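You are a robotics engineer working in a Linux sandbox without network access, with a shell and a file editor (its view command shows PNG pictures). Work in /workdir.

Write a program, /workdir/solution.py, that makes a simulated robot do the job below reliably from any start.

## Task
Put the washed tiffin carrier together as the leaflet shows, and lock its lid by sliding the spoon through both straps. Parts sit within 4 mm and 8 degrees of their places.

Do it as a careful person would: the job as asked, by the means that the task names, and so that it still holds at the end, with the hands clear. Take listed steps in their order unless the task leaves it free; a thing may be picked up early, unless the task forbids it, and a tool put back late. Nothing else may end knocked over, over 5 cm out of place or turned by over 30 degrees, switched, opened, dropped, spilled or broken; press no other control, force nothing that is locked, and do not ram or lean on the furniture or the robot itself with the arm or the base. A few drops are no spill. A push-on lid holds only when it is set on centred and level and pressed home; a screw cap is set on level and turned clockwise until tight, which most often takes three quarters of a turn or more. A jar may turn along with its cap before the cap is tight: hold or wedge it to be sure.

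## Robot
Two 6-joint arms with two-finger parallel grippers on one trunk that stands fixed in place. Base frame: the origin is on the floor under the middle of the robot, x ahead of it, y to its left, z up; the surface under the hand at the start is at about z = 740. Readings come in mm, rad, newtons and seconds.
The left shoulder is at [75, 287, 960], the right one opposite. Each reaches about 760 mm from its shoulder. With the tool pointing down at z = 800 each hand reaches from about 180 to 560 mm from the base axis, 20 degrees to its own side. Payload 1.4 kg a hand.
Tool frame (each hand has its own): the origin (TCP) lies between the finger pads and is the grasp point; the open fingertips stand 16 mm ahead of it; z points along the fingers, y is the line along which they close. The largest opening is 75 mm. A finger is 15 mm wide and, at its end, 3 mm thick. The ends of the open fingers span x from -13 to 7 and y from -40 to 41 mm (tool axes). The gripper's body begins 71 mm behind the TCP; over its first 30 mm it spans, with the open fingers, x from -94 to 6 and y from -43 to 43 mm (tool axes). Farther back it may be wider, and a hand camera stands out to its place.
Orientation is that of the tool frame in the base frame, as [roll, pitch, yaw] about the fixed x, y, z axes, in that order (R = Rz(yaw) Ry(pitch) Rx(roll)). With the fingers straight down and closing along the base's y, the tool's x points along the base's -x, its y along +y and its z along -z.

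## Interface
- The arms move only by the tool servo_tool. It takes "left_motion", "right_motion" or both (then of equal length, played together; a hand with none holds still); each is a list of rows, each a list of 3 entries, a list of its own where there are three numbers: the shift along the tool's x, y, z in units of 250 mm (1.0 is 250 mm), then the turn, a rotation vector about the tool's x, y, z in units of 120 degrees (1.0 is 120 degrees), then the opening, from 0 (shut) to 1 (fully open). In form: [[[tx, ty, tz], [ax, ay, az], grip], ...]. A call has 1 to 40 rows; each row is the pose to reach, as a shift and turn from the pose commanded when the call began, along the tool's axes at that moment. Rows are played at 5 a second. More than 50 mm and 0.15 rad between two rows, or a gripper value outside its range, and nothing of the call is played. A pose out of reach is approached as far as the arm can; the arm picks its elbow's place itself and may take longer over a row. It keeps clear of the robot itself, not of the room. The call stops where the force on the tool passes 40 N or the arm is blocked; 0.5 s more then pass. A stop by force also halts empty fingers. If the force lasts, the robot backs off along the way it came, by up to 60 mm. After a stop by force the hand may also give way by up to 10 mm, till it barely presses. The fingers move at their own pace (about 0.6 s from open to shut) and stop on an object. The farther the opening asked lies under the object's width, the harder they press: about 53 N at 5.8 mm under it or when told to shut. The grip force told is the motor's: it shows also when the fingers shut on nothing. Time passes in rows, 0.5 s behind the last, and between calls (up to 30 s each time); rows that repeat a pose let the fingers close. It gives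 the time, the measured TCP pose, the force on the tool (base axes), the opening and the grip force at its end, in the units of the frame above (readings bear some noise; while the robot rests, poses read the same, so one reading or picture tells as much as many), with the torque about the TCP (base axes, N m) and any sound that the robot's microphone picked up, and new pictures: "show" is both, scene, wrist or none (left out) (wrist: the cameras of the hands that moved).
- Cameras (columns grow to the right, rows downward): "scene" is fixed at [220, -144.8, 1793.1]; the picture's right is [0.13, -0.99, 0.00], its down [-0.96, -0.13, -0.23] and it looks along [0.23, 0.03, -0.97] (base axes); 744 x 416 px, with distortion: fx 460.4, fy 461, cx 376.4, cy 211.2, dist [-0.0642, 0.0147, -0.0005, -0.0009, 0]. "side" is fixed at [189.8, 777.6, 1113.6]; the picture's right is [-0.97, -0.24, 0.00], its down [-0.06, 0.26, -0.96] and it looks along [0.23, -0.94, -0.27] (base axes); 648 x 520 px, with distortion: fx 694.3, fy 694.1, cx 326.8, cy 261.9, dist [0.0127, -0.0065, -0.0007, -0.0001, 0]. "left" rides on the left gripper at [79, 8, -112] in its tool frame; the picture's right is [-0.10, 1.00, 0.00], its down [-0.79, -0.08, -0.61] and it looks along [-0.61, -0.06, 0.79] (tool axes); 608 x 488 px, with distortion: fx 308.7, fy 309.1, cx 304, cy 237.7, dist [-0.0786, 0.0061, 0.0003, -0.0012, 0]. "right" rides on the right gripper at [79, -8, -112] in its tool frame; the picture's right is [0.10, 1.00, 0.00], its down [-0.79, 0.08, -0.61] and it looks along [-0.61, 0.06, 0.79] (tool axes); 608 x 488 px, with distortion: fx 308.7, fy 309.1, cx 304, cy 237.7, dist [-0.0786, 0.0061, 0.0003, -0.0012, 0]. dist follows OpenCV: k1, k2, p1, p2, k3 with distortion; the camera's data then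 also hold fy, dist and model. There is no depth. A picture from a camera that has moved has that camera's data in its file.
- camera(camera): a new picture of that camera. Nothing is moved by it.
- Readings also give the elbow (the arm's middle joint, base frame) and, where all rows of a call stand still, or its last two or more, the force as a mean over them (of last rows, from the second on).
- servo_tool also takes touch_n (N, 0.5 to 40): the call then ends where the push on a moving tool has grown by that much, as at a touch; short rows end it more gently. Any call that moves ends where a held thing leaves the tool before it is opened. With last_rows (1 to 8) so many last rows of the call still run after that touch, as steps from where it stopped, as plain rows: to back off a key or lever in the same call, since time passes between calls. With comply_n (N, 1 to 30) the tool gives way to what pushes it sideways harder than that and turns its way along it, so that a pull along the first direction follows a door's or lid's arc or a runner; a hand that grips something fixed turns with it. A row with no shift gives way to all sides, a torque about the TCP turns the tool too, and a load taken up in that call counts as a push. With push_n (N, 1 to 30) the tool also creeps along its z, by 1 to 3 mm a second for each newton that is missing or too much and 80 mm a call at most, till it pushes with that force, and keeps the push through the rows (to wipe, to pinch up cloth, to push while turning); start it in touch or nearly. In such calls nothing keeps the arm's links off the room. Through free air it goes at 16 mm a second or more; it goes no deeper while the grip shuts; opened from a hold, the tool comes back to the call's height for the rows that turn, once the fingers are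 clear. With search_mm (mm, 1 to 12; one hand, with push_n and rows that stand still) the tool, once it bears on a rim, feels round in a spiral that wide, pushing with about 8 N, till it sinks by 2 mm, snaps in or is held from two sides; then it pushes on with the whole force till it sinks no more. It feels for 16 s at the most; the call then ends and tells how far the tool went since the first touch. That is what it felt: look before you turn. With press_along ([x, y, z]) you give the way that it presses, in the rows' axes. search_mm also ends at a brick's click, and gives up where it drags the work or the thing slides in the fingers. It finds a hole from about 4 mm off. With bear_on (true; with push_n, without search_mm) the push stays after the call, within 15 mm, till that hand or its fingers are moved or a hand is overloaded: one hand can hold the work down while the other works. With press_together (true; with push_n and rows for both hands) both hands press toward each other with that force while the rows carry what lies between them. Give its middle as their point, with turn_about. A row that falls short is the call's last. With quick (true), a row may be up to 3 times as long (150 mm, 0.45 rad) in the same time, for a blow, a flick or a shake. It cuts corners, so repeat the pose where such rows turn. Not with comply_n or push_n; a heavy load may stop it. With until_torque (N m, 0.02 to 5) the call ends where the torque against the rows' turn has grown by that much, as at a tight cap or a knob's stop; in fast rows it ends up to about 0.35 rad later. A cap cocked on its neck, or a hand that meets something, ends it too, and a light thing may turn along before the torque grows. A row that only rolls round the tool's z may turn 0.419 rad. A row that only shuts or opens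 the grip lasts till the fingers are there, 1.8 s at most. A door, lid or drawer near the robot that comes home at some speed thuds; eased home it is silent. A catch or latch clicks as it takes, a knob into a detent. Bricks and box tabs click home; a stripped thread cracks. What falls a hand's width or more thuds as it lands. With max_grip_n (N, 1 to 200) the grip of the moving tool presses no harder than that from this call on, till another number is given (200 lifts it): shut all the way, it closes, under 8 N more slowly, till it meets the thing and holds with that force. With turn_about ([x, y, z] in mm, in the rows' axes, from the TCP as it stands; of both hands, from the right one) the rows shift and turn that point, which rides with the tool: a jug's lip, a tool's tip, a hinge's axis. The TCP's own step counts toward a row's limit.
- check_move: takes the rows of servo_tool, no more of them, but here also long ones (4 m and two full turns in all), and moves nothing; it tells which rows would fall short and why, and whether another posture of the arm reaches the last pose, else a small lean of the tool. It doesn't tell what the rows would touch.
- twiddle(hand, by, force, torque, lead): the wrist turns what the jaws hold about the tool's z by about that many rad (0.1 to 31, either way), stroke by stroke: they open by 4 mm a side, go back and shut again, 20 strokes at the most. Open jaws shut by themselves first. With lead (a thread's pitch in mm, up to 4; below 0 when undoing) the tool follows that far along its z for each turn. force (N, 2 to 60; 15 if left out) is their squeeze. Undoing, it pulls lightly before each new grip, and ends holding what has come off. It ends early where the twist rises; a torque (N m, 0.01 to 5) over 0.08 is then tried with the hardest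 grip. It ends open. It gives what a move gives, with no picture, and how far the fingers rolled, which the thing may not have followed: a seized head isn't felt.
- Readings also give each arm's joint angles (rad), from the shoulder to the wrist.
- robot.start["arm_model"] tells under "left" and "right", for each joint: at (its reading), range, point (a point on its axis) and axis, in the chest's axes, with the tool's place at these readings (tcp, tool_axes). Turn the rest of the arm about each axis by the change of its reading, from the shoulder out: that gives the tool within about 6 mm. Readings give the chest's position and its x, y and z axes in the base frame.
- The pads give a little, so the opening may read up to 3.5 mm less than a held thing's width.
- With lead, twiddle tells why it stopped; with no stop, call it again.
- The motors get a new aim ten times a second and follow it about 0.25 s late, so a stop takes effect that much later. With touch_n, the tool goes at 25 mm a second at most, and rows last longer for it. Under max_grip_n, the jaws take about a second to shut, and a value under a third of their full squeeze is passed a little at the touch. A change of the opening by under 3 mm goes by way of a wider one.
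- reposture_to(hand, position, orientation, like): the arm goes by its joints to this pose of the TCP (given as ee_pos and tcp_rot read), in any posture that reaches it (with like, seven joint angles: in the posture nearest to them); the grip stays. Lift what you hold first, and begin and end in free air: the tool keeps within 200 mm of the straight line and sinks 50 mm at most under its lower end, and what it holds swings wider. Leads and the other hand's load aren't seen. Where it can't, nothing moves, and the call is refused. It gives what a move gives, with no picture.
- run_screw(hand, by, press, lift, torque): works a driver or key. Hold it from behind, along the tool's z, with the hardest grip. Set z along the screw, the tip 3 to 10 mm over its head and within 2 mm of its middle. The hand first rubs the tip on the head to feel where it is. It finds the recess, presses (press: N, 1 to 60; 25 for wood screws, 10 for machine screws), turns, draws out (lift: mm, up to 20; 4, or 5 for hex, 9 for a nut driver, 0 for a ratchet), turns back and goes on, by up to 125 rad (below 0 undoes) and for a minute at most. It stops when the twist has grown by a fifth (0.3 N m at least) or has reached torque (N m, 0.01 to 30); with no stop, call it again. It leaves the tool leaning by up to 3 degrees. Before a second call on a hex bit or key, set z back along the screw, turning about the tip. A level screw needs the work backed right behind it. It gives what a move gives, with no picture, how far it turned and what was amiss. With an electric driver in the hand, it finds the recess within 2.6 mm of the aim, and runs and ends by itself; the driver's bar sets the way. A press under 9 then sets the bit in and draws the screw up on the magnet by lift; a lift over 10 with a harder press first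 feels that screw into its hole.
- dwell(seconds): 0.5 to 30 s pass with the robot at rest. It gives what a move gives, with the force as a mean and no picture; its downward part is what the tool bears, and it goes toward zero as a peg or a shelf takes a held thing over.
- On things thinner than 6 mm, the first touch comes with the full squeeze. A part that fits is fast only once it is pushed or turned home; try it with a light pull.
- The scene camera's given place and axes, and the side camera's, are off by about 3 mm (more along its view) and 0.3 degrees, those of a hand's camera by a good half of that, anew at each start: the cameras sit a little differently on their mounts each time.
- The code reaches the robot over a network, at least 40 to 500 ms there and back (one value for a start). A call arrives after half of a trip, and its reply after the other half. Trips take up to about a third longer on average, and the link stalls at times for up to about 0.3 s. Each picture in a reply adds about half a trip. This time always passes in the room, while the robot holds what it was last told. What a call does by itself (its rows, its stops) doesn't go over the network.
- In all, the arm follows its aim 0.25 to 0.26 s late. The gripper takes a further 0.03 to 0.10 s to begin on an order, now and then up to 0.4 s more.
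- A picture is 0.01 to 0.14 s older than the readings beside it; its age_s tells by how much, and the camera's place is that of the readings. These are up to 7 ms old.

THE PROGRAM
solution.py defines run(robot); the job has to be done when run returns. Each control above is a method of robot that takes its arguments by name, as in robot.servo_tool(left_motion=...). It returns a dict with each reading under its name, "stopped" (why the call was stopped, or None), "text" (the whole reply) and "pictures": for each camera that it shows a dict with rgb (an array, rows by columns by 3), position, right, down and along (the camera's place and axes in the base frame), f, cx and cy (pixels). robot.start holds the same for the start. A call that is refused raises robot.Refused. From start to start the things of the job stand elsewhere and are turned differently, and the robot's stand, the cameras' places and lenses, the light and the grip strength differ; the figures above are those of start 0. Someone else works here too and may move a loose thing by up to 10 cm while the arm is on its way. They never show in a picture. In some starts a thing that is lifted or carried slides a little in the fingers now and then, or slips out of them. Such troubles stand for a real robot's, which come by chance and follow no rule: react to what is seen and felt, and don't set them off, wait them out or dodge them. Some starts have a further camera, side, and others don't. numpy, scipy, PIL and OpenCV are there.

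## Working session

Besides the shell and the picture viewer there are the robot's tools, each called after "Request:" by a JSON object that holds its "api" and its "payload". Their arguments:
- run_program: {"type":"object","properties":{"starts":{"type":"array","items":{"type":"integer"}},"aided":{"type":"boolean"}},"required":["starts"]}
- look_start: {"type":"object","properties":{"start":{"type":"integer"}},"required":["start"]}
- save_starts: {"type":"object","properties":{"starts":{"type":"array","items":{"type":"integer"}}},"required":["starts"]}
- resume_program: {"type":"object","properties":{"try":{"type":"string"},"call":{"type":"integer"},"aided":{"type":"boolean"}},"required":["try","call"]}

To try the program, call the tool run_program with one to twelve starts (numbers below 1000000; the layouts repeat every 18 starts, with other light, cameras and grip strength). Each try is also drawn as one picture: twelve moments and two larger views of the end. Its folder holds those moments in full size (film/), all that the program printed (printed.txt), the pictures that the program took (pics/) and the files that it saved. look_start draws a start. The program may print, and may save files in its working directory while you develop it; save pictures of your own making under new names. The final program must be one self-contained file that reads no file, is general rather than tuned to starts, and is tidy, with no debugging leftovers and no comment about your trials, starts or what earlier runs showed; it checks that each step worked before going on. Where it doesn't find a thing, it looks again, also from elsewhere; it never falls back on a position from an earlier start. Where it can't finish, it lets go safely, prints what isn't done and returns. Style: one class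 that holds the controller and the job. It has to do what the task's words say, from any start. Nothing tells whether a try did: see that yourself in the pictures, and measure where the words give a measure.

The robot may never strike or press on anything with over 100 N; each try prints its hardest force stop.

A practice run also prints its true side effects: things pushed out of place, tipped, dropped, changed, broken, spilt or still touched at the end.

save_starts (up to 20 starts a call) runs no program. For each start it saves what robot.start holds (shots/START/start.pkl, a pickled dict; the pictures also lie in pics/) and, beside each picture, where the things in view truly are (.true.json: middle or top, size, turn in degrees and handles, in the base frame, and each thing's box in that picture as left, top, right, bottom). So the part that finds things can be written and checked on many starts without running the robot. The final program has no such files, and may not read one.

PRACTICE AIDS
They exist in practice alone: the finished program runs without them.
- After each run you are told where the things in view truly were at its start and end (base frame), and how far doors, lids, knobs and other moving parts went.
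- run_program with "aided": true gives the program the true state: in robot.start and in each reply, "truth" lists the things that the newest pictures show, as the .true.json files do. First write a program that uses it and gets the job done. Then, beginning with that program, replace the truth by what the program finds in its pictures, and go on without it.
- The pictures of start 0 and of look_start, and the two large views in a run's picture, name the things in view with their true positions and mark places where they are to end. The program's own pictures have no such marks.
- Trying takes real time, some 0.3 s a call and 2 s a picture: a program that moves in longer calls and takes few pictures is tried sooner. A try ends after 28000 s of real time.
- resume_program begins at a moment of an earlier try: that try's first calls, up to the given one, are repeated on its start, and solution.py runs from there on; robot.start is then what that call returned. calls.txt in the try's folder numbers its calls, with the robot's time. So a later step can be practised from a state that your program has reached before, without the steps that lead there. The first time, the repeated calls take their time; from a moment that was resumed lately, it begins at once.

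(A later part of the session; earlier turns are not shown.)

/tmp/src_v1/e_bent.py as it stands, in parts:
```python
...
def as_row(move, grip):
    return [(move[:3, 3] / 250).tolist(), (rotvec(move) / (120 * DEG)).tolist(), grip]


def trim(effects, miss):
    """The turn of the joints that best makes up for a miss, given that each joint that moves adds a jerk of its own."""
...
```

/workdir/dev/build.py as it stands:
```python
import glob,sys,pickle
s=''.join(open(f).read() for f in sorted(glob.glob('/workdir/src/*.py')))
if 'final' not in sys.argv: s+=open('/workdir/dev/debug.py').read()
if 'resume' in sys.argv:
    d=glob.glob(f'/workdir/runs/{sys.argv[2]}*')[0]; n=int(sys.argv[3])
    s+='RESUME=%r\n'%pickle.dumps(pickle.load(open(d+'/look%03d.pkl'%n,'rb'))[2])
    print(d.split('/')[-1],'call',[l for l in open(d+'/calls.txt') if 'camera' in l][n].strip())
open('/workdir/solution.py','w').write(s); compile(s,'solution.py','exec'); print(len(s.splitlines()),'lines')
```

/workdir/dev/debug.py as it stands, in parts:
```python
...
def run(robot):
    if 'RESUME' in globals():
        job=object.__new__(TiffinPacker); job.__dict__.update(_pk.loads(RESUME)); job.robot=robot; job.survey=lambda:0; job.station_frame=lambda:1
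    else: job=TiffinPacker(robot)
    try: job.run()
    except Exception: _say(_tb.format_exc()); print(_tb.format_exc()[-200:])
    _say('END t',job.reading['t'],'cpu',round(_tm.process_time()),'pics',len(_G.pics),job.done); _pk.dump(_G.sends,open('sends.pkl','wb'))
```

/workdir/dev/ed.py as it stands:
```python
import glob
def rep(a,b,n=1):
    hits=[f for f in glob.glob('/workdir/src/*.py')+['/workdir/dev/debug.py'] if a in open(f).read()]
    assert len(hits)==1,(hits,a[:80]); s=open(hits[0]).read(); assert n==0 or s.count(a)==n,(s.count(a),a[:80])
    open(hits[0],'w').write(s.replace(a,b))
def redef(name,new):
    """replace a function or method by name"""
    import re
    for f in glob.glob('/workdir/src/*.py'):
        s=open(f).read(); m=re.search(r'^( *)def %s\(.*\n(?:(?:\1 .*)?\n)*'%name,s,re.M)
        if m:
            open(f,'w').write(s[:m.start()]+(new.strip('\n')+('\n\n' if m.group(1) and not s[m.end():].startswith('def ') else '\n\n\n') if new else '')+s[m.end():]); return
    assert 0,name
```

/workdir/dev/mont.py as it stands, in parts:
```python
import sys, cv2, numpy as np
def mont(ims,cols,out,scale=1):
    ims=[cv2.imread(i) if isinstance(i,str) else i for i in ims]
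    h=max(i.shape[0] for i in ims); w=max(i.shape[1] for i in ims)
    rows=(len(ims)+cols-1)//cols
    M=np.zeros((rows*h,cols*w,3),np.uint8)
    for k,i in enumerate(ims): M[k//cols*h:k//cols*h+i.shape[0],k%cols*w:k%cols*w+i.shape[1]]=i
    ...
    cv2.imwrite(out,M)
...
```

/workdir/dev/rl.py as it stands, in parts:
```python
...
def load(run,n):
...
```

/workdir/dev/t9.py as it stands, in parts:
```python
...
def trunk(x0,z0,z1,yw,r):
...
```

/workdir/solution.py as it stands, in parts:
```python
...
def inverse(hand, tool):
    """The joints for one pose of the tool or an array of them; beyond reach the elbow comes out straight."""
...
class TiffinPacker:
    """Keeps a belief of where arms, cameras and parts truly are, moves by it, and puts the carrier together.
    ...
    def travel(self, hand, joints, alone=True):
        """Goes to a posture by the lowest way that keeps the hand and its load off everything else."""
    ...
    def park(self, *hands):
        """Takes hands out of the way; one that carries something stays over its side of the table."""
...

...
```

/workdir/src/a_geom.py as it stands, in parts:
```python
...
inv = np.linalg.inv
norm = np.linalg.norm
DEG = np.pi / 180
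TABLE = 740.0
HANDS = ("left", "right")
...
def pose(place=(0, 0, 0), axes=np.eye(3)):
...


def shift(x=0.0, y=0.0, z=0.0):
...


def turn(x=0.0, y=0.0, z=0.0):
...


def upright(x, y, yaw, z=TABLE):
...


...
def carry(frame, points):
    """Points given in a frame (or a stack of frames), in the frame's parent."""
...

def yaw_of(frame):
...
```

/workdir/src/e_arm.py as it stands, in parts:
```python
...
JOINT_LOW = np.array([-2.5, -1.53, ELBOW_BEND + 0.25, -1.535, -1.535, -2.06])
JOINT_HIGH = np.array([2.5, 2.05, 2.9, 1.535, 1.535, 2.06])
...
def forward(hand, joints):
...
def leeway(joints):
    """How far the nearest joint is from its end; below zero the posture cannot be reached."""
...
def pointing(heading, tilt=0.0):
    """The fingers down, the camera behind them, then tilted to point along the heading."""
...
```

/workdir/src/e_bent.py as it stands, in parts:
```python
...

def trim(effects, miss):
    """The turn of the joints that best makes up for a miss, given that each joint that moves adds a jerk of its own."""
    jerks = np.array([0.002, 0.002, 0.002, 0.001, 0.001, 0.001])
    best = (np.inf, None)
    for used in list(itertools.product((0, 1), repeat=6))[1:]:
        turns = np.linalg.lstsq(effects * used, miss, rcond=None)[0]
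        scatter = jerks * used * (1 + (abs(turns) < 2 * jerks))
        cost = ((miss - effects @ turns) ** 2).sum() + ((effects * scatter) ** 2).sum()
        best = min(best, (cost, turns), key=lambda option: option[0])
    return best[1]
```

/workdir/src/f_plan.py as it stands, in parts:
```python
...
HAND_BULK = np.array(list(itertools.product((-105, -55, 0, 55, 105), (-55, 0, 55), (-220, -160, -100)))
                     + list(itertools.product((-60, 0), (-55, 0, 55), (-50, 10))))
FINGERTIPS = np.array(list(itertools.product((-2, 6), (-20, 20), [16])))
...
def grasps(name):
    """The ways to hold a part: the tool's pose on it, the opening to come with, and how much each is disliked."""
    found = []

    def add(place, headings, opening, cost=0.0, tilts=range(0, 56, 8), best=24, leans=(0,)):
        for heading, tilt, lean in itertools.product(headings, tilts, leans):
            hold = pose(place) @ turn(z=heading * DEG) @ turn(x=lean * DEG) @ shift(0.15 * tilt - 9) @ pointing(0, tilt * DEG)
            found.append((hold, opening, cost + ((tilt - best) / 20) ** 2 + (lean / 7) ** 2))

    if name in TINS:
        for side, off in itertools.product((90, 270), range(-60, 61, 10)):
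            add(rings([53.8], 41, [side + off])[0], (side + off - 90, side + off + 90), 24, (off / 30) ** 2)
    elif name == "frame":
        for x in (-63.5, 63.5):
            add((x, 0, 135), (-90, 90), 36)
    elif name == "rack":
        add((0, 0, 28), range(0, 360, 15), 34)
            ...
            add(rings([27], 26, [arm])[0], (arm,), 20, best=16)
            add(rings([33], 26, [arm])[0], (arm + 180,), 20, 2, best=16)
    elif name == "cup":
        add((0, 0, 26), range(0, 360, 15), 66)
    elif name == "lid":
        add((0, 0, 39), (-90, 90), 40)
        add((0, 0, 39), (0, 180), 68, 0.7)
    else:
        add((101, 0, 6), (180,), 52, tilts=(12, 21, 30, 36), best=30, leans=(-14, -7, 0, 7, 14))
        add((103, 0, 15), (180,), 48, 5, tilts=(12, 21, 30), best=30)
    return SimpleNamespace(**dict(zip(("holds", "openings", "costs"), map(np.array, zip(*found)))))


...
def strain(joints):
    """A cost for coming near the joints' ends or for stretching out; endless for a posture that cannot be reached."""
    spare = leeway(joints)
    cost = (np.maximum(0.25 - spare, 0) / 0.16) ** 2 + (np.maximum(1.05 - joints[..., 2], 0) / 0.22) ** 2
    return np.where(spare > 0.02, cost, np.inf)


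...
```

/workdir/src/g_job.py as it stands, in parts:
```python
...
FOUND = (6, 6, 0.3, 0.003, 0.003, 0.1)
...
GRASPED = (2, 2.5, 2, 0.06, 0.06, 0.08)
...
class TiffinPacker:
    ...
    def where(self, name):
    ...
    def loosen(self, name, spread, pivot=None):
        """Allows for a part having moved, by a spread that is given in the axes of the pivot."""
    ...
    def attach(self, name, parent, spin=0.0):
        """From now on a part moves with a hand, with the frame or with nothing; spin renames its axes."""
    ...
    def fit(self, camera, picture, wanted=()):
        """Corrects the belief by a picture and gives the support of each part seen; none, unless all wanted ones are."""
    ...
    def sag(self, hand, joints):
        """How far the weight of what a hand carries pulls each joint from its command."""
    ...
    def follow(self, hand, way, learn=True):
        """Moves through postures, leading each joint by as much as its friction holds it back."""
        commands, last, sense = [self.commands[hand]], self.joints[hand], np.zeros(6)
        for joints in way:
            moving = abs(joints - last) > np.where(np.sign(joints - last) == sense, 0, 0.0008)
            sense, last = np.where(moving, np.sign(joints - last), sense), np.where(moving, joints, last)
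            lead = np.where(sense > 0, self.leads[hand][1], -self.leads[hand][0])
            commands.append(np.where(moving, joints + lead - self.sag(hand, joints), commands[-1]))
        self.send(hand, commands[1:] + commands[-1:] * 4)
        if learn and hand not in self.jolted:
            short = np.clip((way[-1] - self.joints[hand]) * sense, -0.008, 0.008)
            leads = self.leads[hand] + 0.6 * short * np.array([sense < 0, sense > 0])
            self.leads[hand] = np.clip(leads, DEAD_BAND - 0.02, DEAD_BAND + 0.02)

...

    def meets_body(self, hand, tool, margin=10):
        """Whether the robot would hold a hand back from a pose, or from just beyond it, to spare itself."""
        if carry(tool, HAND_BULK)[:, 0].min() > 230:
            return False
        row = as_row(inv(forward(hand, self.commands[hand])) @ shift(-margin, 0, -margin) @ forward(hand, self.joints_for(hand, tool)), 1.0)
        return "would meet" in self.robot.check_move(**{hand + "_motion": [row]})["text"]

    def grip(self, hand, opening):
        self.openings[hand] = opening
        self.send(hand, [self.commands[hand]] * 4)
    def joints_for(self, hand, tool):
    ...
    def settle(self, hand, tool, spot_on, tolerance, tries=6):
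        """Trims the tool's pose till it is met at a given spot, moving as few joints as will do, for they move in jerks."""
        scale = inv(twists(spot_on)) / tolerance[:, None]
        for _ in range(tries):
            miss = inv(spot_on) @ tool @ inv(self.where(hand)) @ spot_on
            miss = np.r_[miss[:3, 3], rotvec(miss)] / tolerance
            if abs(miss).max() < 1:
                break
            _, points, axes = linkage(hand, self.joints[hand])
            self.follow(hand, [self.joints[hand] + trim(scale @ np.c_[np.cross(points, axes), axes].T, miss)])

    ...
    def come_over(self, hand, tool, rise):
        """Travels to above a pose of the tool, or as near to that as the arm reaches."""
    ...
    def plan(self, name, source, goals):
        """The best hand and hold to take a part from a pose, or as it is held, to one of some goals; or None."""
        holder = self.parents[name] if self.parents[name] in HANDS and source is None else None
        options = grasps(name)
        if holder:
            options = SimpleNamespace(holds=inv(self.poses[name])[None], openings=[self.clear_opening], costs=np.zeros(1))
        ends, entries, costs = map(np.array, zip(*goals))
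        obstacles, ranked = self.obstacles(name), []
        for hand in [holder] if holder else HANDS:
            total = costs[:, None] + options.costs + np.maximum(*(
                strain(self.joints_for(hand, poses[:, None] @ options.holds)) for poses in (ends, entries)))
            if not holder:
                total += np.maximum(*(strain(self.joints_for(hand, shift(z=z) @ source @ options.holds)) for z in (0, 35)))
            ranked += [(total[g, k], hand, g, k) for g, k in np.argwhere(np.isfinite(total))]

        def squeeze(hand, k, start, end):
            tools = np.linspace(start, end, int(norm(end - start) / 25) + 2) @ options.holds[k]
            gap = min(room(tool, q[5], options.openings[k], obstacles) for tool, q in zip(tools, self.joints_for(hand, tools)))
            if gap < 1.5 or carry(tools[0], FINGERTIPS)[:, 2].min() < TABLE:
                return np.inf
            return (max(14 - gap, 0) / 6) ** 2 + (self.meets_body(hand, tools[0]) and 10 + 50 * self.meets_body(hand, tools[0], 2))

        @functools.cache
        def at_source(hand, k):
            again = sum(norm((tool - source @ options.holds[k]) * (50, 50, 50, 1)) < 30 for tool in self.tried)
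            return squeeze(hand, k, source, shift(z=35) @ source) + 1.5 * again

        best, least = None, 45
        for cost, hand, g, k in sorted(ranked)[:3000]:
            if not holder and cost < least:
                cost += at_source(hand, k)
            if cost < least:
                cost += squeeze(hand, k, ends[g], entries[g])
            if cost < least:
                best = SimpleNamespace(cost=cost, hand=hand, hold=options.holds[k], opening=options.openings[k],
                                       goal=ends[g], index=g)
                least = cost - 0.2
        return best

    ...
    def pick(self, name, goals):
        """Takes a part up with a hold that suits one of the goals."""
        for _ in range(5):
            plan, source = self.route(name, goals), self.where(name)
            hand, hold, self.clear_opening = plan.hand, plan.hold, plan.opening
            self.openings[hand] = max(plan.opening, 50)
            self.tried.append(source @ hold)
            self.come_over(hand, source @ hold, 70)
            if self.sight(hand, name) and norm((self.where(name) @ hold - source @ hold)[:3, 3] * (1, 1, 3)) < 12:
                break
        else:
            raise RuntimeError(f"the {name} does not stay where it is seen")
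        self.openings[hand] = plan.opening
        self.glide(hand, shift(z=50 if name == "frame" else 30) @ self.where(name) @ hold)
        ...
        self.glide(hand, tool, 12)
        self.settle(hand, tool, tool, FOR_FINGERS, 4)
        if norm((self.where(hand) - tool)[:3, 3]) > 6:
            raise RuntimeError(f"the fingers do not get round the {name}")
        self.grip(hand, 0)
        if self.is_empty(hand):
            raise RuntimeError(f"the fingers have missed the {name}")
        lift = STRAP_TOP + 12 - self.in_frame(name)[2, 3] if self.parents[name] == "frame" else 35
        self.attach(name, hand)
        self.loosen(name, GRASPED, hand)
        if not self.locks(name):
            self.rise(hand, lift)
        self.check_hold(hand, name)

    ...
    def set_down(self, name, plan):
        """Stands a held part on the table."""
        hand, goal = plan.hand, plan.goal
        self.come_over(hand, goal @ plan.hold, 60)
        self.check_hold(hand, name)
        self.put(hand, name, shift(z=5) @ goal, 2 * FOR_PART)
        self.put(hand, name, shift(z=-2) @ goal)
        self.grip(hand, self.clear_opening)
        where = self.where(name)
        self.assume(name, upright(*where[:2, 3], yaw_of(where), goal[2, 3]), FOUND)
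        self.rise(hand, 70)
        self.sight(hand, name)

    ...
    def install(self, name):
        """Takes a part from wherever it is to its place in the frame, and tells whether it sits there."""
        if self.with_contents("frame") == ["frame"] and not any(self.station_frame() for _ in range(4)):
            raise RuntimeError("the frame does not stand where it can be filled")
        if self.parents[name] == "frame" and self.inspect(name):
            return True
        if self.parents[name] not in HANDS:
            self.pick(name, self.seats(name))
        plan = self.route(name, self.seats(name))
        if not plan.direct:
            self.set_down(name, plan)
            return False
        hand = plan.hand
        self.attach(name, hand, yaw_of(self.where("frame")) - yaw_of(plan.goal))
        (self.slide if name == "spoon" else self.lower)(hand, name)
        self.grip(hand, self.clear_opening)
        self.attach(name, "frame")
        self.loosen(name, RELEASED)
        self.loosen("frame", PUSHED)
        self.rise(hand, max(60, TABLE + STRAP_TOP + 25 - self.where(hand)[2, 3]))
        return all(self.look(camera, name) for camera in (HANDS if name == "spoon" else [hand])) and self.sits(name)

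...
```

```bash
cd /workdir && python3 - <<'E'
exec(open('dev/ed.py').read())
redef('meets_body','''
    def meets_body(self, hand, tool, margin=10):
        """Whether the robot, to spare itself, would hold a hand back from a pose that much nearer to its trunk."""
        if carry(tool, HAND_BULK)[:, 0].min() > 230:
            return False
        aim = shift(-margin, 0, -margin) @ forward(hand, self.joints_for(hand, tool))
        row = as_row(inv(forward(hand, self.commands[hand])) @ aim, 1.0)
        return "no clear posture" in self.robot.check_move(**{hand + "_motion": [row]})["text"]
''')
rep('''            return (max(14 - gap, 0) / 6) ** 2 + (self.meets_body(hand, tools[0]) and 10 + 50 * self.meets_body(hand, tools[0], 2))
''','''            by_body = (cost for margin, cost in ((16, 0), (10, 6), (3, 18)) if not self.meets_body(hand, tools[0], margin))
            return (max(14 - gap, 0) / 6) ** 2 + next(by_body, np.inf)
''')
rep("leans=(-14, -7, 0, 7, 14))","leans=range(-28, 29, 7))")
rep("(lean / 7) ** 2","(lean / 9) ** 2")
E
python3 dev/build.py resume 019_start5 66; sed -i 's/job.station_frame=lambda:1/job.station_frame=lambda:1; job.done=[n for n in ORDER if job.parents[n]=="frame"]/' dev/debug.py;  python3 dev/build.py resume 019_start5 66
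```

```text
019_start5 call 363 653.3 s camera
1670 lines
019_start5 call 363 653.3 s camera
1670 lines
```

Request:
{"api": "resume_program", "payload": {"try": "019_start5", "call": 363, "aided": true}}

```text
start 5: the program ran to its end; ended at 819 s after 214 calls; force stops 0; side effects: none; picture: runs/021_start5/film.png
truly, at the start (base frame, mm): tiffin frame middle [446.0, 0.0, 820.0], turned -90.0 degrees; green tin middle [290.0, -231.0, 763.0], turned -58.0 degrees; yellow tin middle [495.0, 237.0, 763.0], turned -107.0 degrees; red tin middle [286.0, 284.0, 763.0], turned 114.0 degrees; rice rack middle [322.0, 88.0, 755.0], turned -98.0 degrees; divider middle [309.0, -67.0, 755.0], turned 8.0 degrees; sauce cup middle [540.0, 32.0, 754.0], turned 100.0 degrees; tiffin lid middle [476.0, -168.0, 762.0], turned -2.0 degrees; long spoon middle [225.0, -4.0, 757.0], turned -94.0 degrees; spoon rest middle [225.0, -1.0, 748.0], turned -94.0 degrees; new washer middle [341.0, 425.0, 759.0], turned -90.0 degrees; knurled headgear middle [426.0, 415.0, 778.0], turned -90.0 degrees; thumb nut middle [256.0, 430.0, 748.0], turned -90.0 degrees; tiffin leaflet middle [685.0, 0.0, 873.0], turned -90.0 degrees
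truly, at the end (base frame, mm): tiffin frame middle [446.0, 0.0, 820.0], turned -90.0 degrees; green tin middle [445.0, 0.0, 767.0], turned 90.0 degrees; yellow tin middle [447.0, 0.0, 809.0], turned -90.0 degrees; red tin middle [445.0, -1.0, 851.0], turned -90.0 degrees; rice rack middle [446.0, 0.0, 766.0], turned -157.0 degrees; divider middle [447.0, -9.0, 808.0], turned -89.0 degrees; sauce cup middle [447.0, -3.0, 849.0], turned 73.0 degrees; tiffin lid middle [447.0, 1.0, 890.0], turned -90.0 degrees; long spoon middle [371.0, -176.0, 743.0], turned 30.0 degrees; spoon rest middle [225.0, -1.0, 748.0], turned -94.0 degrees; thumb nut middle [256.0, 430.0, 748.0], turned -90.0 degrees; cross handle middle [261.0, 675.0, 746.0], turned -75.0 degrees; new washer middle [341.0, 425.0, 759.0], turned -90.0 degrees; knurled headgear middle [426.0, 415.0, 778.0], turned -90.0 degrees
Trying again: the right hand did not get there: the robot is in its own way.
Trying again: no way to bring the spoon to its place.
Trying again: the right hand did not get there: stopped in row 1 (right hand): the held thing left the tool; the commanded pose is now the measured one.
Trying again: no way to bring the spoon to its place.
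Trying again: no way to bring the spoon to its place.
Trying again: no way to bring the spoon to its place.
Trying again: no way to bring the spoon to its place.
Trying again: no way to bring the spoon to its place.
Stopped: the spoon could not be put in its place. Not done: spoon.
```

```bash
cd /workdir; cat $(ls -d runs/* | tail -1)/log.txt | cut -c1-220 | head -70
```

```text
> install spoon c0 t653
 > pick spoon  c0 t653
  plan spoon 4.5 right [107 -0 6] tilt 25 [445 -3 880] 0.1s
  fit#0 right OK spo:59/84/85
  fit#1 right OK spo:58/80/79
  settle [0.4 2.1 -1.8][-0.3 0.3 0.3] x4 [1.5 2.3 -0.8][-0.4 0.5 0.4]
  grip right 0 -> 29.8 50.0
  fit#2 right OK spo:46/70/73
     spoon hold [108.2 0.1 5.5] lean 1.0 tilt 3
 plan spoon 1.7 right [108 0 5] tilt 24 [444 -5 880] 0.0s
 > slide right spoon c15 t688
  fit#3 right OK spo:44/70/67
     spoon hold [108.4 0.0 5.3] lean 1.6 rel [170.2 4.8 15.3][1.6 -0.2 0.7] frame [444.0 -5.3 740.0] TRUE [172.0 5.6 14.5] yaw 1 tilt 4
  fit#4 left OK fra:132/80/79 spo:53/80/76
     spoon hold [108.7 0.2 4.8] lean 5.1 rel [170.1 4.4 14.3][5.1 -0.8 0.8] frame [444.3 -5.3 740.0] TRUE [172.0 5.6 14.5] yaw 1 tilt 4
  settle [0.9 -1.0 -3.1][-0.2 -0.1 -0.2] x5 [-0.2 0.7 0.2][0.4 0.2 0.1]
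  fit#5 right OK spo:48/70/68
     spoon hold [108.5 -0.1 4.9] lean 0.0 rel [157.9 2.0 1.2][0.1 0.1 1.1] frame [444.3 -5.8 740.0] TRUE [160.0 1.6 0.5] yaw 1 tilt 1
  fit#6 left OK fra:131/82/81 spo:54/79/74
     spoon hold [107.9 -0.1 4.9] lean 2.1 rel [159.4 1.2 0.8][2.2 -0.1 0.8] frame [444.5 -4.9 740.0] TRUE [160.0 1.6 0.5] yaw 1 tilt 1
  REACH ['right hand out of reach, approached as far as the arm can: row 1 (row 1: joint 4 at its end (1 is at the shoulder); short by 4.0 mm and 0.035 rad)']
  !! the right hand did not get there: the robot is in its own way
> recover c32 t722
 grip left 75.0 -> 75.0 0.1
 grip left 75.0 -> 75.0 0.2
 grip right 0 -> 28.8 51.0
 fit#7 right OK spo:48/64/64
    spoon hold [108.4 -0.4 4.7] lean 1.7 rel [158.0 0.9 0.1][1.8 -0.1 1.2] frame [444.4 -4.9 740.0] TRUE [160.0 1.6 0.5] yaw 1 tilt 2
 REACH ['right hand out of reach, approached as far as the arm can: row 1 (row 1: joint 4 at its end (1 is at the shoulder); short by 6.0 mm and 0.017 rad)']
 put [-10.0 -0.4 0.3][0.2 0.2 0.5] F [-1.2, 0.4, -0.1]
 grip right 0 -> 28.5 50.3
 fit#8 scene OK fra:168/80/81 spo:42/85/84
> install spoon c45 t747
 plan spoon None 0.0s
 plan spoon None 0.0s
 !! no way to bring the spoon to its place
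> recover c45 t747
 grip right 0 -> 27.6 49.8
 fit#9 right FAIL 
 fit#9 right FAIL spo?11/15/15
 fit#9 right FAIL spo?11/19/19
 STOP at [518.8 -170.3 953.1][16.1 -16.0 -88.6]
 !! the right hand did not get there: stopped in row 1 (right hand): the held thing left the tool; the commanded pose is now the measured one
> recover c49 t763
 grip right 0 -> 0.0 37.6
 grip right 52 -> 51.8 0.0
 grip right 52 -> 51.8 0.1
 fit#10 scene OK fra:172/80/81 spo?59/16/10
 > find spoon c56 t779
  > search scene  spoon c58 t781
   fit#11 scene OK fra:172/80/81 spo?59/16/10
   fit#11 scene OK spo:57/88/87
> install spoon c58 t781
 > pick spoon  c58 t781
  plan spoon None 0.0s
  plan spoon None 0.0s
  !! no way to bring the spoon to its place
> recover c58 t781
 fit#12 scene OK fra:173/80/80 spo:57/88/87
> install spoon c60 t790
 > pick spoon  c60 t790
  plan spoon None 0.0s
  plan spoon None 0.0s
  !! no way to bring the spoon to its place
> recover c60 t790
 fit#13 scene OK fra:174/80/82 spo:57/88/87
> install spoon c62 t798
 > pick spoon  c62 t798
  plan spoon None 0.0s
  plan spoon None 0.0s
```

```bash
cd /workdir && python3 dev/rl.py 021_start5 1,2,3,7 "(150,0,460,330)" 1.3 raw && cp v/a.png v/b.png && python3 dev/rl.py 021_start5 4,6 "(0,0,608,488)" 1.3 raw
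```

```text
(no output)
```

View /workdir/v/b.png

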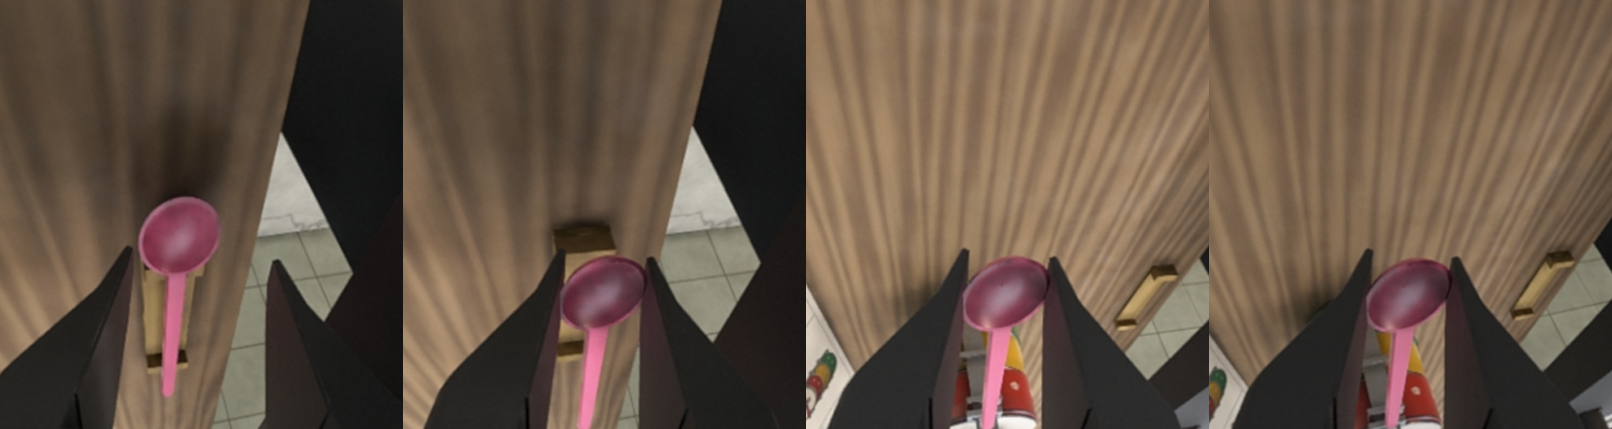

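```bash
cd /workdir && python3 - <<'E'
import glob,pickle,sys
sys.argv=['x']; exec(open('/workdir/dev/rl.py').read())
for d in ['017_start6','017_start7','017_start8','017_start9','017_start11','017_start12','019_start10','021_start5']:
    o=[]
    for f in sorted(glob.glob(f'/workdir/runs/{d}/look*.pkl'))[-45:]:
        c,p,st,tr=pickle.load(open(f,'rb')); h=st['parents'].get('spoon')
        if h in HANDS and c==h:
            H=st['poses']['spoon']; o.append('%.1f/%.0f'%(st['reading'][h+'_grip_width'],np.degrees(np.arcsin(H[1,2]))))
    print(d,*o)
E
```

```text
017_start6 30.8/-0 30.8/-0 30.8/1 30.8/2 30.8/2 30.8/2 30.8/2
017_start7 31.4/1 31.4/0 31.4/0 31.4/1 31.4/2 31.4/2 31.4/2 31.4/3
017_start8 30.7/1 30.7/-1 30.7/1 30.7/1 30.7/1 30.7/1 30.7/2
017_start9 31.4/-0 31.0/1 31.0/1 31.0/2 31.0/2 31.0/2 31.0/2
017_start11 31.3/-0 31.3/-1 31.3/0 31.3/1 31.3/2 31.3/1 31.3/1 31.0/0 31.0/-1 31.0/1
017_start12 31.0/0 31.0/-0 31.0/1 31.0/1 31.0/2 31.0/2 31.0/1
019_start10 30.8/-0 30.8/-0 30.8/1 30.8/2 30.8/2 30.8/2 30.8/2
021_start5 29.8/13 29.4/14 29.1/18 28.8/20 0.0/19
```

```bash
cd /workdir && python3 - <<'E'
exec(open('dev/ed.py').read())
rep('''    """The ways to hold a part: the tool's pose on it, the opening to come with, and how much each is disliked."""
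    found = []

    def add(place, headings, opening, cost=0.0, tilts=range(0, 56, 8), best=24, leans=(0,)):
        for heading, tilt, lean in itertools.product(headings, tilts, leans):
            hold = pose(place) @ turn(z=heading * DEG) @ turn(x=lean * DEG) @ shift(0.15 * tilt - 9) @ pointing(0, tilt * DEG)
            found.append((hold, opening, cost + ((tilt - best) / 20) ** 2 + (lean / 9) ** 2))
''','''    """The ways to hold a part: the tool's pose on it, how open and how far aside it comes, and how much each is disliked."""
    found = []

    def add(place, headings, opening, cost=0.0, tilts=range(0, 56, 8), best=24, leans=(0,), aside=0):
        for heading, tilt, lean in itertools.product(headings, tilts, leans):
            hold = pose(place) @ turn(z=heading * DEG) @ turn(x=lean * DEG) @ shift(0.15 * tilt - 9) @ pointing(0, tilt * DEG)
            found.append((hold, opening, aside, cost + ((tilt - best) / 20) ** 2 + (lean / 5) ** 2))
''')
rep('''        add((101, 0, 6), (180,), 52, tilts=(12, 21, 30, 36), best=30, leans=range(-28, 29, 7))
        add((103, 0, 15), (180,), 48, 5, tilts=(12, 21, 30), best=30)
    return SimpleNamespace(**dict(zip(("holds", "openings", "costs"), map(np.array, zip(*found)))))''',
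'''        for aside in (-16, -9, 0, 9, 16):
            add((101, 0, 6), (180,), 52 + 1.4 * abs(aside), abs(aside) / 10, (12, 21, 30, 36), 30, range(-15, 16, 5), aside)
        add((103, 0, 15), (0, 180), 48, 5, (12, 21, 30), 30)
    return SimpleNamespace(**dict(zip(("holds", "openings", "asides", "costs"), map(np.array, zip(*found)))))''')
rep('''            options = SimpleNamespace(holds=inv(self.poses[name])[None], openings=[self.clear_opening], costs=np.zeros(1))''',
'''            options = SimpleNamespace(holds=inv(self.poses[name])[None], openings=[self.clear_opening], asides=[0], costs=[0])''')
rep('''        def squeeze(hand, k, start, end):
            tools = np.linspace(start, end, int(norm(end - start) / 25) + 2) @ options.holds[k]
''','''        def squeeze(hand, k, start, end, aside=0):
            tools = np.linspace(start, end, int(norm(end - start) / 25) + 2) @ options.holds[k] @ shift(y=aside)
''')
rep('''            if gap < 1.5 or carry(tools[0], FINGERTIPS)[:, 2].min() < TABLE:
                return np.inf
''','''            if gap < 1.5:
                return np.inf
''')
rep('''            again = sum(norm((tool - source @ options.holds[k]) * (50, 50, 50, 1)) < 30 for tool in self.tried)
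            return squeeze(hand, k, source, shift(z=35) @ source) + 1.5 * again
''','''            tool = source @ options.holds[k] @ shift(y=options.asides[k])
            if carry(tool, FINGERTIPS)[:, 2].min() < TABLE - 4:
                return np.inf
            again = sum(np.exp(-norm((earlier - tool) * (50, 50, 50, 1)) / 25) for earlier in self.tried)
            return squeeze(hand, k, source, shift(z=35) @ source, options.asides[k]) + 2 * again
''')
rep('''                                       goal=ends[g], index=g)''','''                                       aside=options.asides[k], goal=ends[g], index=g)''')
rep('''            hand, hold, self.clear_opening = plan.hand, plan.hold, plan.opening
''','''            hand, hold, self.clear_opening = plan.hand, plan.hold @ shift(y=plan.aside), plan.opening - abs(plan.aside)
''')
rep('''        self.attach(name, hand)
        self.loosen(name, GRASPED, hand)
''','''        self.attach(name, hand)
        self.poses[name] = shift(y=plan.aside) @ self.poses[name]
        self.loosen(name, GRASPED, hand)
''')
rep('''        hand, goal = plan.hand, plan.goal
        self.come_over(hand, goal @ plan.hold, 60)
''','''        hand = plan.hand
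        goal = shift(z=max(0, TABLE + 2 - carry(plan.goal @ plan.hold, FINGERTIPS)[:, 2].min())) @ plan.goal
        self.come_over(hand, goal @ plan.hold, 60)
''')
rep("upright(*where[:2, 3], yaw_of(where), goal[2, 3]), FOUND)","upright(*where[:2, 3], yaw_of(where), plan.goal[2, 3]), FOUND)")
rep('''    cost = (np.maximum(0.25 - spare, 0) / 0.16) ** 2 + (np.maximum(1.05 - joints[..., 2], 0) / 0.22) ** 2
''','''    cost = ((np.maximum(0.25 - spare, 0) / 0.16) ** 2 + (np.maximum(0.09 - spare, 0) / 0.03) ** 2
            + (np.maximum(1.05 - joints[..., 2], 0) / 0.22) ** 2)
''')
rep('''            commands.append(np.where(moving, joints + lead - self.sag(hand, joints), commands[-1]))
''','''            command = np.clip(joints + lead - self.sag(hand, joints), JOINT_LOW, JOINT_HIGH)
            commands.append(np.where(moving, command, commands[-1]))
''')
rep('''def trim(effects, miss):''','''def trim(joints, effects, miss):''')
rep('''        best = min(best, (cost, turns), key=lambda option: option[0])
    return best[1]''','''        best = min(best, (cost + 1e3 * max(0.02 - leeway(joints + turns), 0), turns), key=lambda option: option[0])
    return joints + best[1]''')
rep('''    """The turn of the joints that best makes up for a miss, given that each joint that moves adds a jerk of its own."""''','''    """The posture that best makes up for a miss, given that each joint that moves adds a jerk of its own."""''')
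rep("[self.joints[hand] + trim(scale @","[trim(self.joints[hand], scale @")
E
python3 dev/build.py resume 019_start5 66
```

```text
019_start5 call 363 653.3 s camera
1678 lines
```

Request:
{"api": "resume_program", "payload": {"try": "019_start5", "call": 363, "aided": true}}

```text
start 5: the program ran to its end; ended at 920 s after 530 calls; force stops 0; side effects: none; picture: runs/022_start5/film.png
truly, at the start (base frame, mm): tiffin frame middle [446.0, 0.0, 820.0], turned -90.0 degrees; green tin middle [290.0, -231.0, 763.0], turned -58.0 degrees; yellow tin middle [495.0, 237.0, 763.0], turned -107.0 degrees; red tin middle [286.0, 284.0, 763.0], turned 114.0 degrees; rice rack middle [322.0, 88.0, 755.0], turned -98.0 degrees; divider middle [309.0, -67.0, 755.0], turned 8.0 degrees; sauce cup middle [540.0, 32.0, 754.0], turned 100.0 degrees; tiffin lid middle [476.0, -168.0, 762.0], turned -2.0 degrees; long spoon middle [225.0, -4.0, 757.0], turned -94.0 degrees; spoon rest middle [225.0, -1.0, 748.0], turned -94.0 degrees; new washer middle [341.0, 425.0, 759.0], turned -90.0 degrees; knurled headgear middle [426.0, 415.0, 778.0], turned -90.0 degrees; thumb nut middle [256.0, 430.0, 748.0], turned -90.0 degrees; tiffin leaflet middle [685.0, 0.0, 873.0], turned -90.0 degrees
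truly, at the end (base frame, mm): tiffin frame middle [446.0, 0.0, 820.0], turned -90.0 degrees; green tin middle [445.0, 0.0, 767.0], turned 90.0 degrees; yellow tin middle [447.0, 0.0, 809.0], turned -90.0 degrees; red tin middle [446.0, 0.0, 851.0], turned -90.0 degrees; tiffin lid middle [447.0, 1.0, 890.0], turned -90.0 degrees; long spoon middle [447.0, -20.0, 881.0], turned -90.0 degrees; spoon rest middle [226.0, -1.0, 748.0], turned -92.0 degrees; thumb nut middle [256.0, 430.0, 748.0], turned -90.0 degrees; cross handle middle [261.0, 675.0, 746.0], turned -75.0 degrees; new washer middle [341.0, 425.0, 759.0], turned -90.0 degrees; knurled headgear middle [426.0, 415.0, 778.0], turned -90.0 degrees; scrap tray middle [391.0, 715.0, 753.0], turned -88.0 degrees
Trying again: the right hand did not get there: the robot is in its own way.
```

```bash
cd /workdir; cat $(ls -d runs/* | tail -1)/log.txt | cut -c1-170 | head -60;  python3 dev/build.py resume 021_start5 12
```

```text
> install spoon c0 t653
 > pick spoon  c0 t653
  plan spoon 2.3 right [106 -0 6] tilt 30 [445 -3 880] 0.2s
  fit#0 right OK spo:59/84/84
  REACH ["right hand out of reach, approached as far as the arm can: row 3 (row 3: the arm would meet the robot's body; short by 12.0 mm and 0.0 rad)"]
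  !! the right hand did not get there: the robot is in its own way
> recover c4 t676
 grip right 74.4 -> 74.4 0.1
 grip right 74.4 -> 74.4 0.0
 grip right 74.4 -> 74.4 0.0
 fit#1 scene OK fra:170/80/81 spo:57/88/87
> install spoon c11 t689
 > pick spoon  c11 t689
  plan spoon 13.6 right [107 -0 6] tilt 23 [445 -4 880] 0.7s
  plan spoon 13.6 right [107 -0 6] tilt 23 [445 -4 880] 0.7s
  fit#2 right OK spo:59/83/84
  fit#3 right OK spo:61/78/77
  settle [0.4 3.5 -4.9][-0.4 0.5 0.6] x4 [1.5 3.6 -3.9][-0.5 0.6 0.4]
  grip right 0 -> 31.3 50.0
  fit#4 right FAIL spo?41/24/23
  fit#4 right FAIL spo?46/42/36
  fit#4 right OK spo:44/62/46
     spoon hold [102.4 -0.5 -1.0] lean 4.2 tilt 2
 plan spoon 0.0 right [102 -0 -1] tilt 25 [445 -4 880] 0.0s
 > slide right spoon c26 t818
  fit#5 right OK spo:32/65/52
     spoon hold [102.8 -1.1 -1.9] lean 0.5 rel [168.4 -1.1 13.6][0.5 0.4 -1.2] frame [443.3 -5.1 740.0] TRUE [160.0 2.6 12.5] yaw 1 tilt 4
  fit#6 left OK fra:133/82/81 spo:37/78/68
     spoon hold [106.5 -1.5 3.1] lean 3.8 rel [165.3 -0.2 13.6][2.4 3.1 -0.6] frame [443.9 -4.4 740.0] TRUE [160.0 2.6 12.5] yaw 1 tilt 4
  settle [4.1 0.7 -3.5][-0.6 0.1 -0.3] x4 [0.2 -0.3 0.1][-0.9 -0.0 -0.1]
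  fit#7 right OK spo:32/67/58
     spoon hold [108.0 -1.8 1.4] lean 1.9 rel [156.1 1.1 1.7][-1.6 -0.7 -0.3] frame [442.0 -5.2 740.0] TRUE [154.0 3.3 1.5] yaw 2 tilt 2
  fit#8 left OK fra:130/83/82 spo:54/77/70
     spoon hold [108.5 -1.8 2.6] lean 0.4 rel [157.3 2.2 2.0][0.0 -0.2 0.3] frame [443.0 -3.4 740.0] TRUE [154.0 3.3 1.5] yaw 2 tilt 2
  settle [4.1 -0.6 -5.3][-0.3 -0.1 -0.1] x6 [-0.8 1.2 0.3][0.4 0.6 0.1]
  put [-4.5 0.6 -1.6][0.3 0.0 0.5] F [-0.4, -0.8, -1.5]
  fit#9 right OK spo:31/67/62
     spoon hold [109.2 -2.0 2.2] lean 0.4 rel [133.5 0.3 0.6][-0.2 -0.1 -0.1] frame [443.3 -2.3 740.0] TRUE [129.0 2.6 -0.5] yaw 1 tilt 2
  fit#10 left OK fra:126/81/80 spo:55/71/53
     spoon hold [109.6 -2.0 2.4] lean 0.8 rel [132.7 1.0 1.0][0.9 0.0 0.0] frame [443.6 -2.8 740.0] TRUE [129.0 2.6 0.5] yaw 1 tilt 2
  settle [-4.3 -1.1 -0.2][0.3 0.2 0.6]
  fit#11 right OK spo:27/58/53
     spoon hold [110.0 -2.1 2.5] lean 0.3 rel [26.3 0.1 1.3][-0.2 0.1 1.3] frame [444.0 -2.8 740.0] TRUE [23.0 0.3 0.5] yaw 2 tilt 2
  fit#12 left OK fra:118/80/79 spo:51/67/71
     spoon hold [111.1 -2.2 3.4] lean 0.5 rel [25.2 0.2 1.2][0.4 0.6 1.2] frame [443.8 -2.6 740.0] TRUE [23.0 0.3 0.5] yaw 2 tilt 2
  settle [-2.9 -1.1 -0.9][-0.0 -0.0 0.2] x3 [0.1 -0.8 0.4][-0.0 0.3 0.1]
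  put [2.8 -1.1 -0.4][-0.3 -0.4 -0.3] F [-2.0, -1.5, -0.8]
  fit#13 right OK spo:25/58/53
     spoon hold [111.3 -2.2 3.5] lean 1.1 rel [12.7 -1.0 1.2][-1.0 -0.3 -0.2] frame [444.0 -2.9 740.0] TRUE [11.0 -1.0 1.5] yaw 0 tilt 3
  fit#14 left OK fra:115/79/78 spo:52/57/57
     spoon hold [112.7 -2.3 4.2] lean 1.1 rel [11.0 -1.0 0.6][-0.9 -0.2 -0.2] frame [443.3 -2.7 740.0] TRUE [11.0 -1.0 1.5] yaw 0 tilt 3
  settle [1.0 0.4 -0.7][0.0 -0.2 0.0] x2 [-0.2 1.3 -0.6][0.1 -0.2 -0.1]
  fit#15 right OK spo:20/63/56
     spoon hold [112.7 -2.4 4.6] lean 0.3 rel [-0.9 0.9 0.8][-0.2 0.1 0.2] frame [443.8 -3.3 740.0] TRUE [-1.0 1.0 0.5] yaw 0 tilt 2
  fit#16 left OK fra:117/78/77 spo:53/53/54
     spoon hold [113.0 -2.5 4.3] lean 0.3 rel [-1.0 0.8 0.7][-0.1 -0.1 0.1] frame [443.8 -2.9 740.0] TRUE [-1.0 1.0 0.5] yaw 0 tilt 2
 grip right 58.400000000000006 -> 58.0 0.0
 fit#17 left OK spo:74/70/74
    spoon rel [-1.1 0.6 0.4][0.7 0.0 0.1] frame [443.7 -2.8 740.0] TRUE [-1.0 1.0 0.5] yaw 0 tilt 0
 fit#18 right OK spo:38/74/72
021_start5 call 61 140.0 s camera
1678 lines
```

```bash
cd /workdir && python3 - <<'E'
import glob,pickle,sys
sys.argv=['x']; exec(open('/workdir/dev/rl.py').read())
np.set_printoptions(precision=1)
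S=pickle.load(open('/workdir/runs/022_start5/sends.pkl','rb'))
for s in S[:14]:
    h,n,l,ld,q0,c0,aim,c,q,way=s
    print(h,n,'aim',forward(h,aim)[:3,3],'cmd',forward(h,c)[:3,3],'got',forward(h,q)[:3,3],'want',1e3*(aim-q0) if n==1 else '','err',1e3*(q-aim))
for k in (0,2,3):
    j,c,p,tr=load('022_start5',k); print(k,j.where('spoon')[:3,3],j.where('right')[:3,3],forward('right',j.joints['right'])[:3,3],forward('right',j.joints['right'])[:3,2]*57,j.joints['right']); j.fit(c,p); print(j.where('spoon')[:3,3],j.where('right')[:3,3],j.where('right')[:3,2]*57)
E
python3 dev/rl.py 022_start5 3,4,5,15 "(170,100,440,330)" 1.5
```

```text
right 15 aim [231.8 -82.3 835.3] cmd [230.8 -79.3 840.8] got [233.9 -81.8 837.5] want  err [ -0.1 -10.    2.5  -6.9   6.8   3.1]
right 8 aim [230.3 -84.  924.6] cmd [231.2 -83.2 934.1] got [228.2 -86.7 920.2] want  err [ -5.2  -4.8  21.4 -10.7  -6.9  -6.5]
right 7 aim [ 114.4 -104.1 1021.2] cmd [ 114.5 -106.7 1028.6] got [ 112.4 -106.9 1021.4] want  err [  8.1 -21.   14.   -2.9   5.6  12. ]
right 9 aim [230.7 -84.3 832. ] cmd [226.3 -87.3 824.2] got [230.8 -84.3 829.7] want  err [ 2.  10.2 -2.  -2.2  3.4 -3.4]
right 4 aim [231.5 -84.5 792.6] cmd [225.3 -88.2 786.6] got [230.8 -85.  792.9] want  err [ 0.3  2.  -4.3  9.8 -1.  -1.3]
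right 5 aim [231.2 -84.1 762.4] cmd [226.5 -90.5 755.5] got [228.4 -86.2 767.3] want  err [  1.2 -18.8  -1.8  32.3   0.7   7. ]
right 1 aim [231.  -84.1 762.4] cmd [226.9 -91.2 754. ] got [228.  -86.6 766.4] want [  0.   19.7   0.  -28.8   0.   -9.3] err [  0.  -17.6   2.1  25.7   0.1   9.3]
right 1 aim [231.  -84.2 762.4] cmd [227.8 -90.5 753.1] got [227.9 -86.6 766.3] want [  0.   16.4   0.  -28.5   0.   -8.8] err [  0.  -15.9   0.   28.3   0.    8.8]
right 1 aim [231.  -84.2 762.4] cmd [228.2 -90.4 751.8] got [227.8 -86.8 766. ] want [  0.   15.9   0.  -28.3   0.   -8.8] err [  0.  -15.    0.   28.5   0.    6.9]
right 1 aim [231.  -84.1 762.4] cmd [228.3 -90.4 750.6] got [228.  -86.8 765.9] want [  0.   15.    0.  -28.6   0.   -7. ] err [  0.  -14.6   0.   28.2   0.    4.3]
right 4 aim [241.3 -85.  796.4] cmd [243.5 -76.3 806.4] got [240.5 -86.2 796.1] want  err [-2.8 -4.4  8.3 -4.8 -3.3 -5.1]
right 22 aim [ 444.4 -269.5  899.5] cmd [ 445.6 -268.8  881.3] got [ 448.1 -271.7  892. ] want  err [ -3.3  18.1   2.2 -20.2   4.2 -12.4]
left 23 aim [367.9 -20.1 950.3] cmd [371.6 -28.9 950.7] got [368.5 -20.8 950.5] want  err [ 3.2 -1.4  0.1 -3.8  9.   0.8]
right 5 aim [ 448.2 -264.5  884.4] cmd [ 447.6 -265.9  876.8] got [ 447.8 -268.6  880.4] want  err [-11.6  11.4  -0.8   1.3  -2.2  -5.8]
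0 [225.1  13.8 756.4] [235.8 -90.9 834. ] [233.8 -81.8 837.5] [  1.9  30.1 -48.4] [ 0.8 -0.   2.5  0.2 -0.4 -0.6]
[224.9  13.8 756.4] [236.3 -91.2 833.5] [  2.7  28.6 -49.2]
2 [225.   13.8 756.4] [233.5 -93.2 826.7] [230.7 -84.4 829.5] [ -8.8  22.1 -51.8] [ 0.8  0.2  2.3  0.5 -0.4 -0.6]
[225.1  13.8 756.4] [233.1 -93.2 826.4] [ -8.2  20.4 -52.6]
3 [225.1  13.8 756.4] [233.4 -94.4 790. ] [230.8 -85.2 792.7] [ -8.9  22.3 -51.7] [ 0.7  0.3  2.3  0.4 -0.4 -0.6]
[225.1  13.9 756.5] [233.4 -94.4 789.9] [ -8.2  20.7 -52.5]
```

View /workdir/v/a.png

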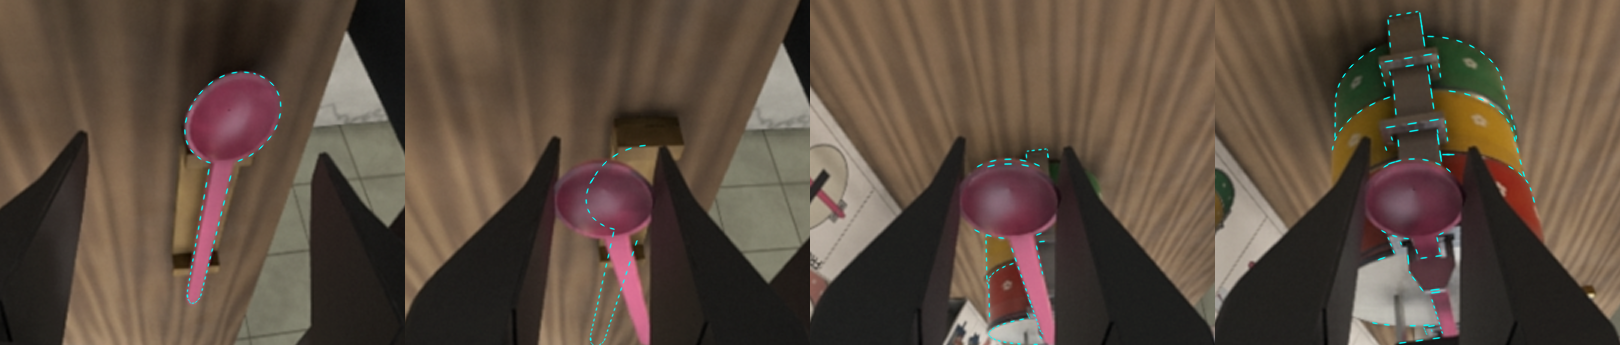

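```bash
cd /workdir && python3 dev/build.py final && cat >> solution.py <<'E'

def run(robot):
    import pickle
    j=TiffinPacker(robot); h='right'; f=open('log.txt','w'); j.park('left')
    def ask(Ts):
        return robot.check_move(right_motion=[as_row(inv(forward(h,j.commands[h]))@t,1.0) for t in Ts])['text']
    def hold(x,y,z,head,tilt,lean): return pose((x,y,z))@turn(z=head*DEG)@turn(x=lean*DEG)@pointing(0,tilt*DEG)
    j.travel(h,inverse(h,hold(440,0,975,0,24,0)))
    for x in range(232,196,-4): print(x,ask([hold(x,-84,746,86,30,-2)]),file=f)
    rng=np.random.default_rng(0); out=[]
    while len(out)<70:
        a=(rng.uniform(-380,0),rng.uniform(755,880),rng.uniform(-20,110) if len(out)%2 else rng.uniform(75,105),rng.uniform(0,45),rng.uniform(-8,15))
        if leeway(inverse(h,np.array([hold(x,*a) for x in (200,260,330,380)]))).min()<0.05: continue
        lo,hi=180,372
        for _ in range(7):
            m=(lo+hi)/2
            t=ask([shift(z=60)@hold(380,*a),hold(380,*a),hold(m+10,*a),hold(m,*a)])
            if 'would meet' in t: lo=m
            else: hi=m
        out.append((hold(hi,*a),hi,a))
    pickle.dump(out,open('lim.pkl','wb')); f.close()
E
```

```text
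1583 lines
```

Request:
{"api": "run_program", "payload": {"starts": [5], "aided": true}}

```text
start 5: the program ran to its end; ended at 138 s after 501 calls; force stops 0; side effects: none; picture: runs/023_start5/film.png
truly, at the start (base frame, mm): tiffin frame middle [446.0, 0.0, 820.0], turned -90.0 degrees; green tin middle [290.0, -231.0, 763.0], turned -58.0 degrees; yellow tin middle [495.0, 237.0, 763.0], turned -107.0 degrees; red tin middle [286.0, 284.0, 763.0], turned 114.0 degrees; rice rack middle [322.0, 88.0, 755.0], turned -98.0 degrees; divider middle [309.0, -67.0, 755.0], turned 8.0 degrees; sauce cup middle [540.0, 32.0, 754.0], turned 100.0 degrees; tiffin lid middle [476.0, -168.0, 762.0], turned -2.0 degrees; long spoon middle [225.0, -4.0, 757.0], turned -94.0 degrees; spoon rest middle [225.0, -1.0, 748.0], turned -94.0 degrees; new washer middle [341.0, 425.0, 759.0], turned -90.0 degrees; knurled headgear middle [426.0, 415.0, 778.0], turned -90.0 degrees; thumb nut middle [256.0, 430.0, 748.0], turned -90.0 degrees; tiffin leaflet middle [685.0, 0.0, 873.0], turned -90.0 degrees
truly, at the end (base frame, mm): tiffin frame middle [446.0, 0.0, 820.0], turned -90.0 degrees; green tin middle [290.0, -231.0, 763.0], turned -58.0 degrees; yellow tin middle [495.0, 237.0, 763.0], turned -107.0 degrees; red tin middle [286.0, 284.0, 763.0], turned 114.0 degrees; rice rack middle [322.0, 88.0, 755.0], turned -98.0 degrees; divider middle [309.0, -67.0, 755.0], turned 8.0 degrees; sauce cup middle [540.0, 32.0, 754.0], turned 100.0 degrees; tiffin lid middle [476.0, -168.0, 762.0], turned -2.0 degrees; long spoon middle [225.0, -4.0, 757.0], turned -94.0 degrees; tiffin leaflet middle [685.0, 0.0, 873.0], turned -90.0 degrees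; spoon rest middle [225.0, -1.0, 748.0], turned -94.0 degrees; thumb nut middle [256.0, 430.0, 748.0], turned -90.0 degrees; cross handle middle [261.0, 675.0, 746.0], turned -75.0 degrees; new washer middle [341.0, 425.0, 759.0], turned -90.0 degrees; knurled headgear middle [426.0, 415.0, 778.0], turned -90.0 degrees; scrap tray middle [391.0, 715.0, 753.0], turned -88.0 degrees
```

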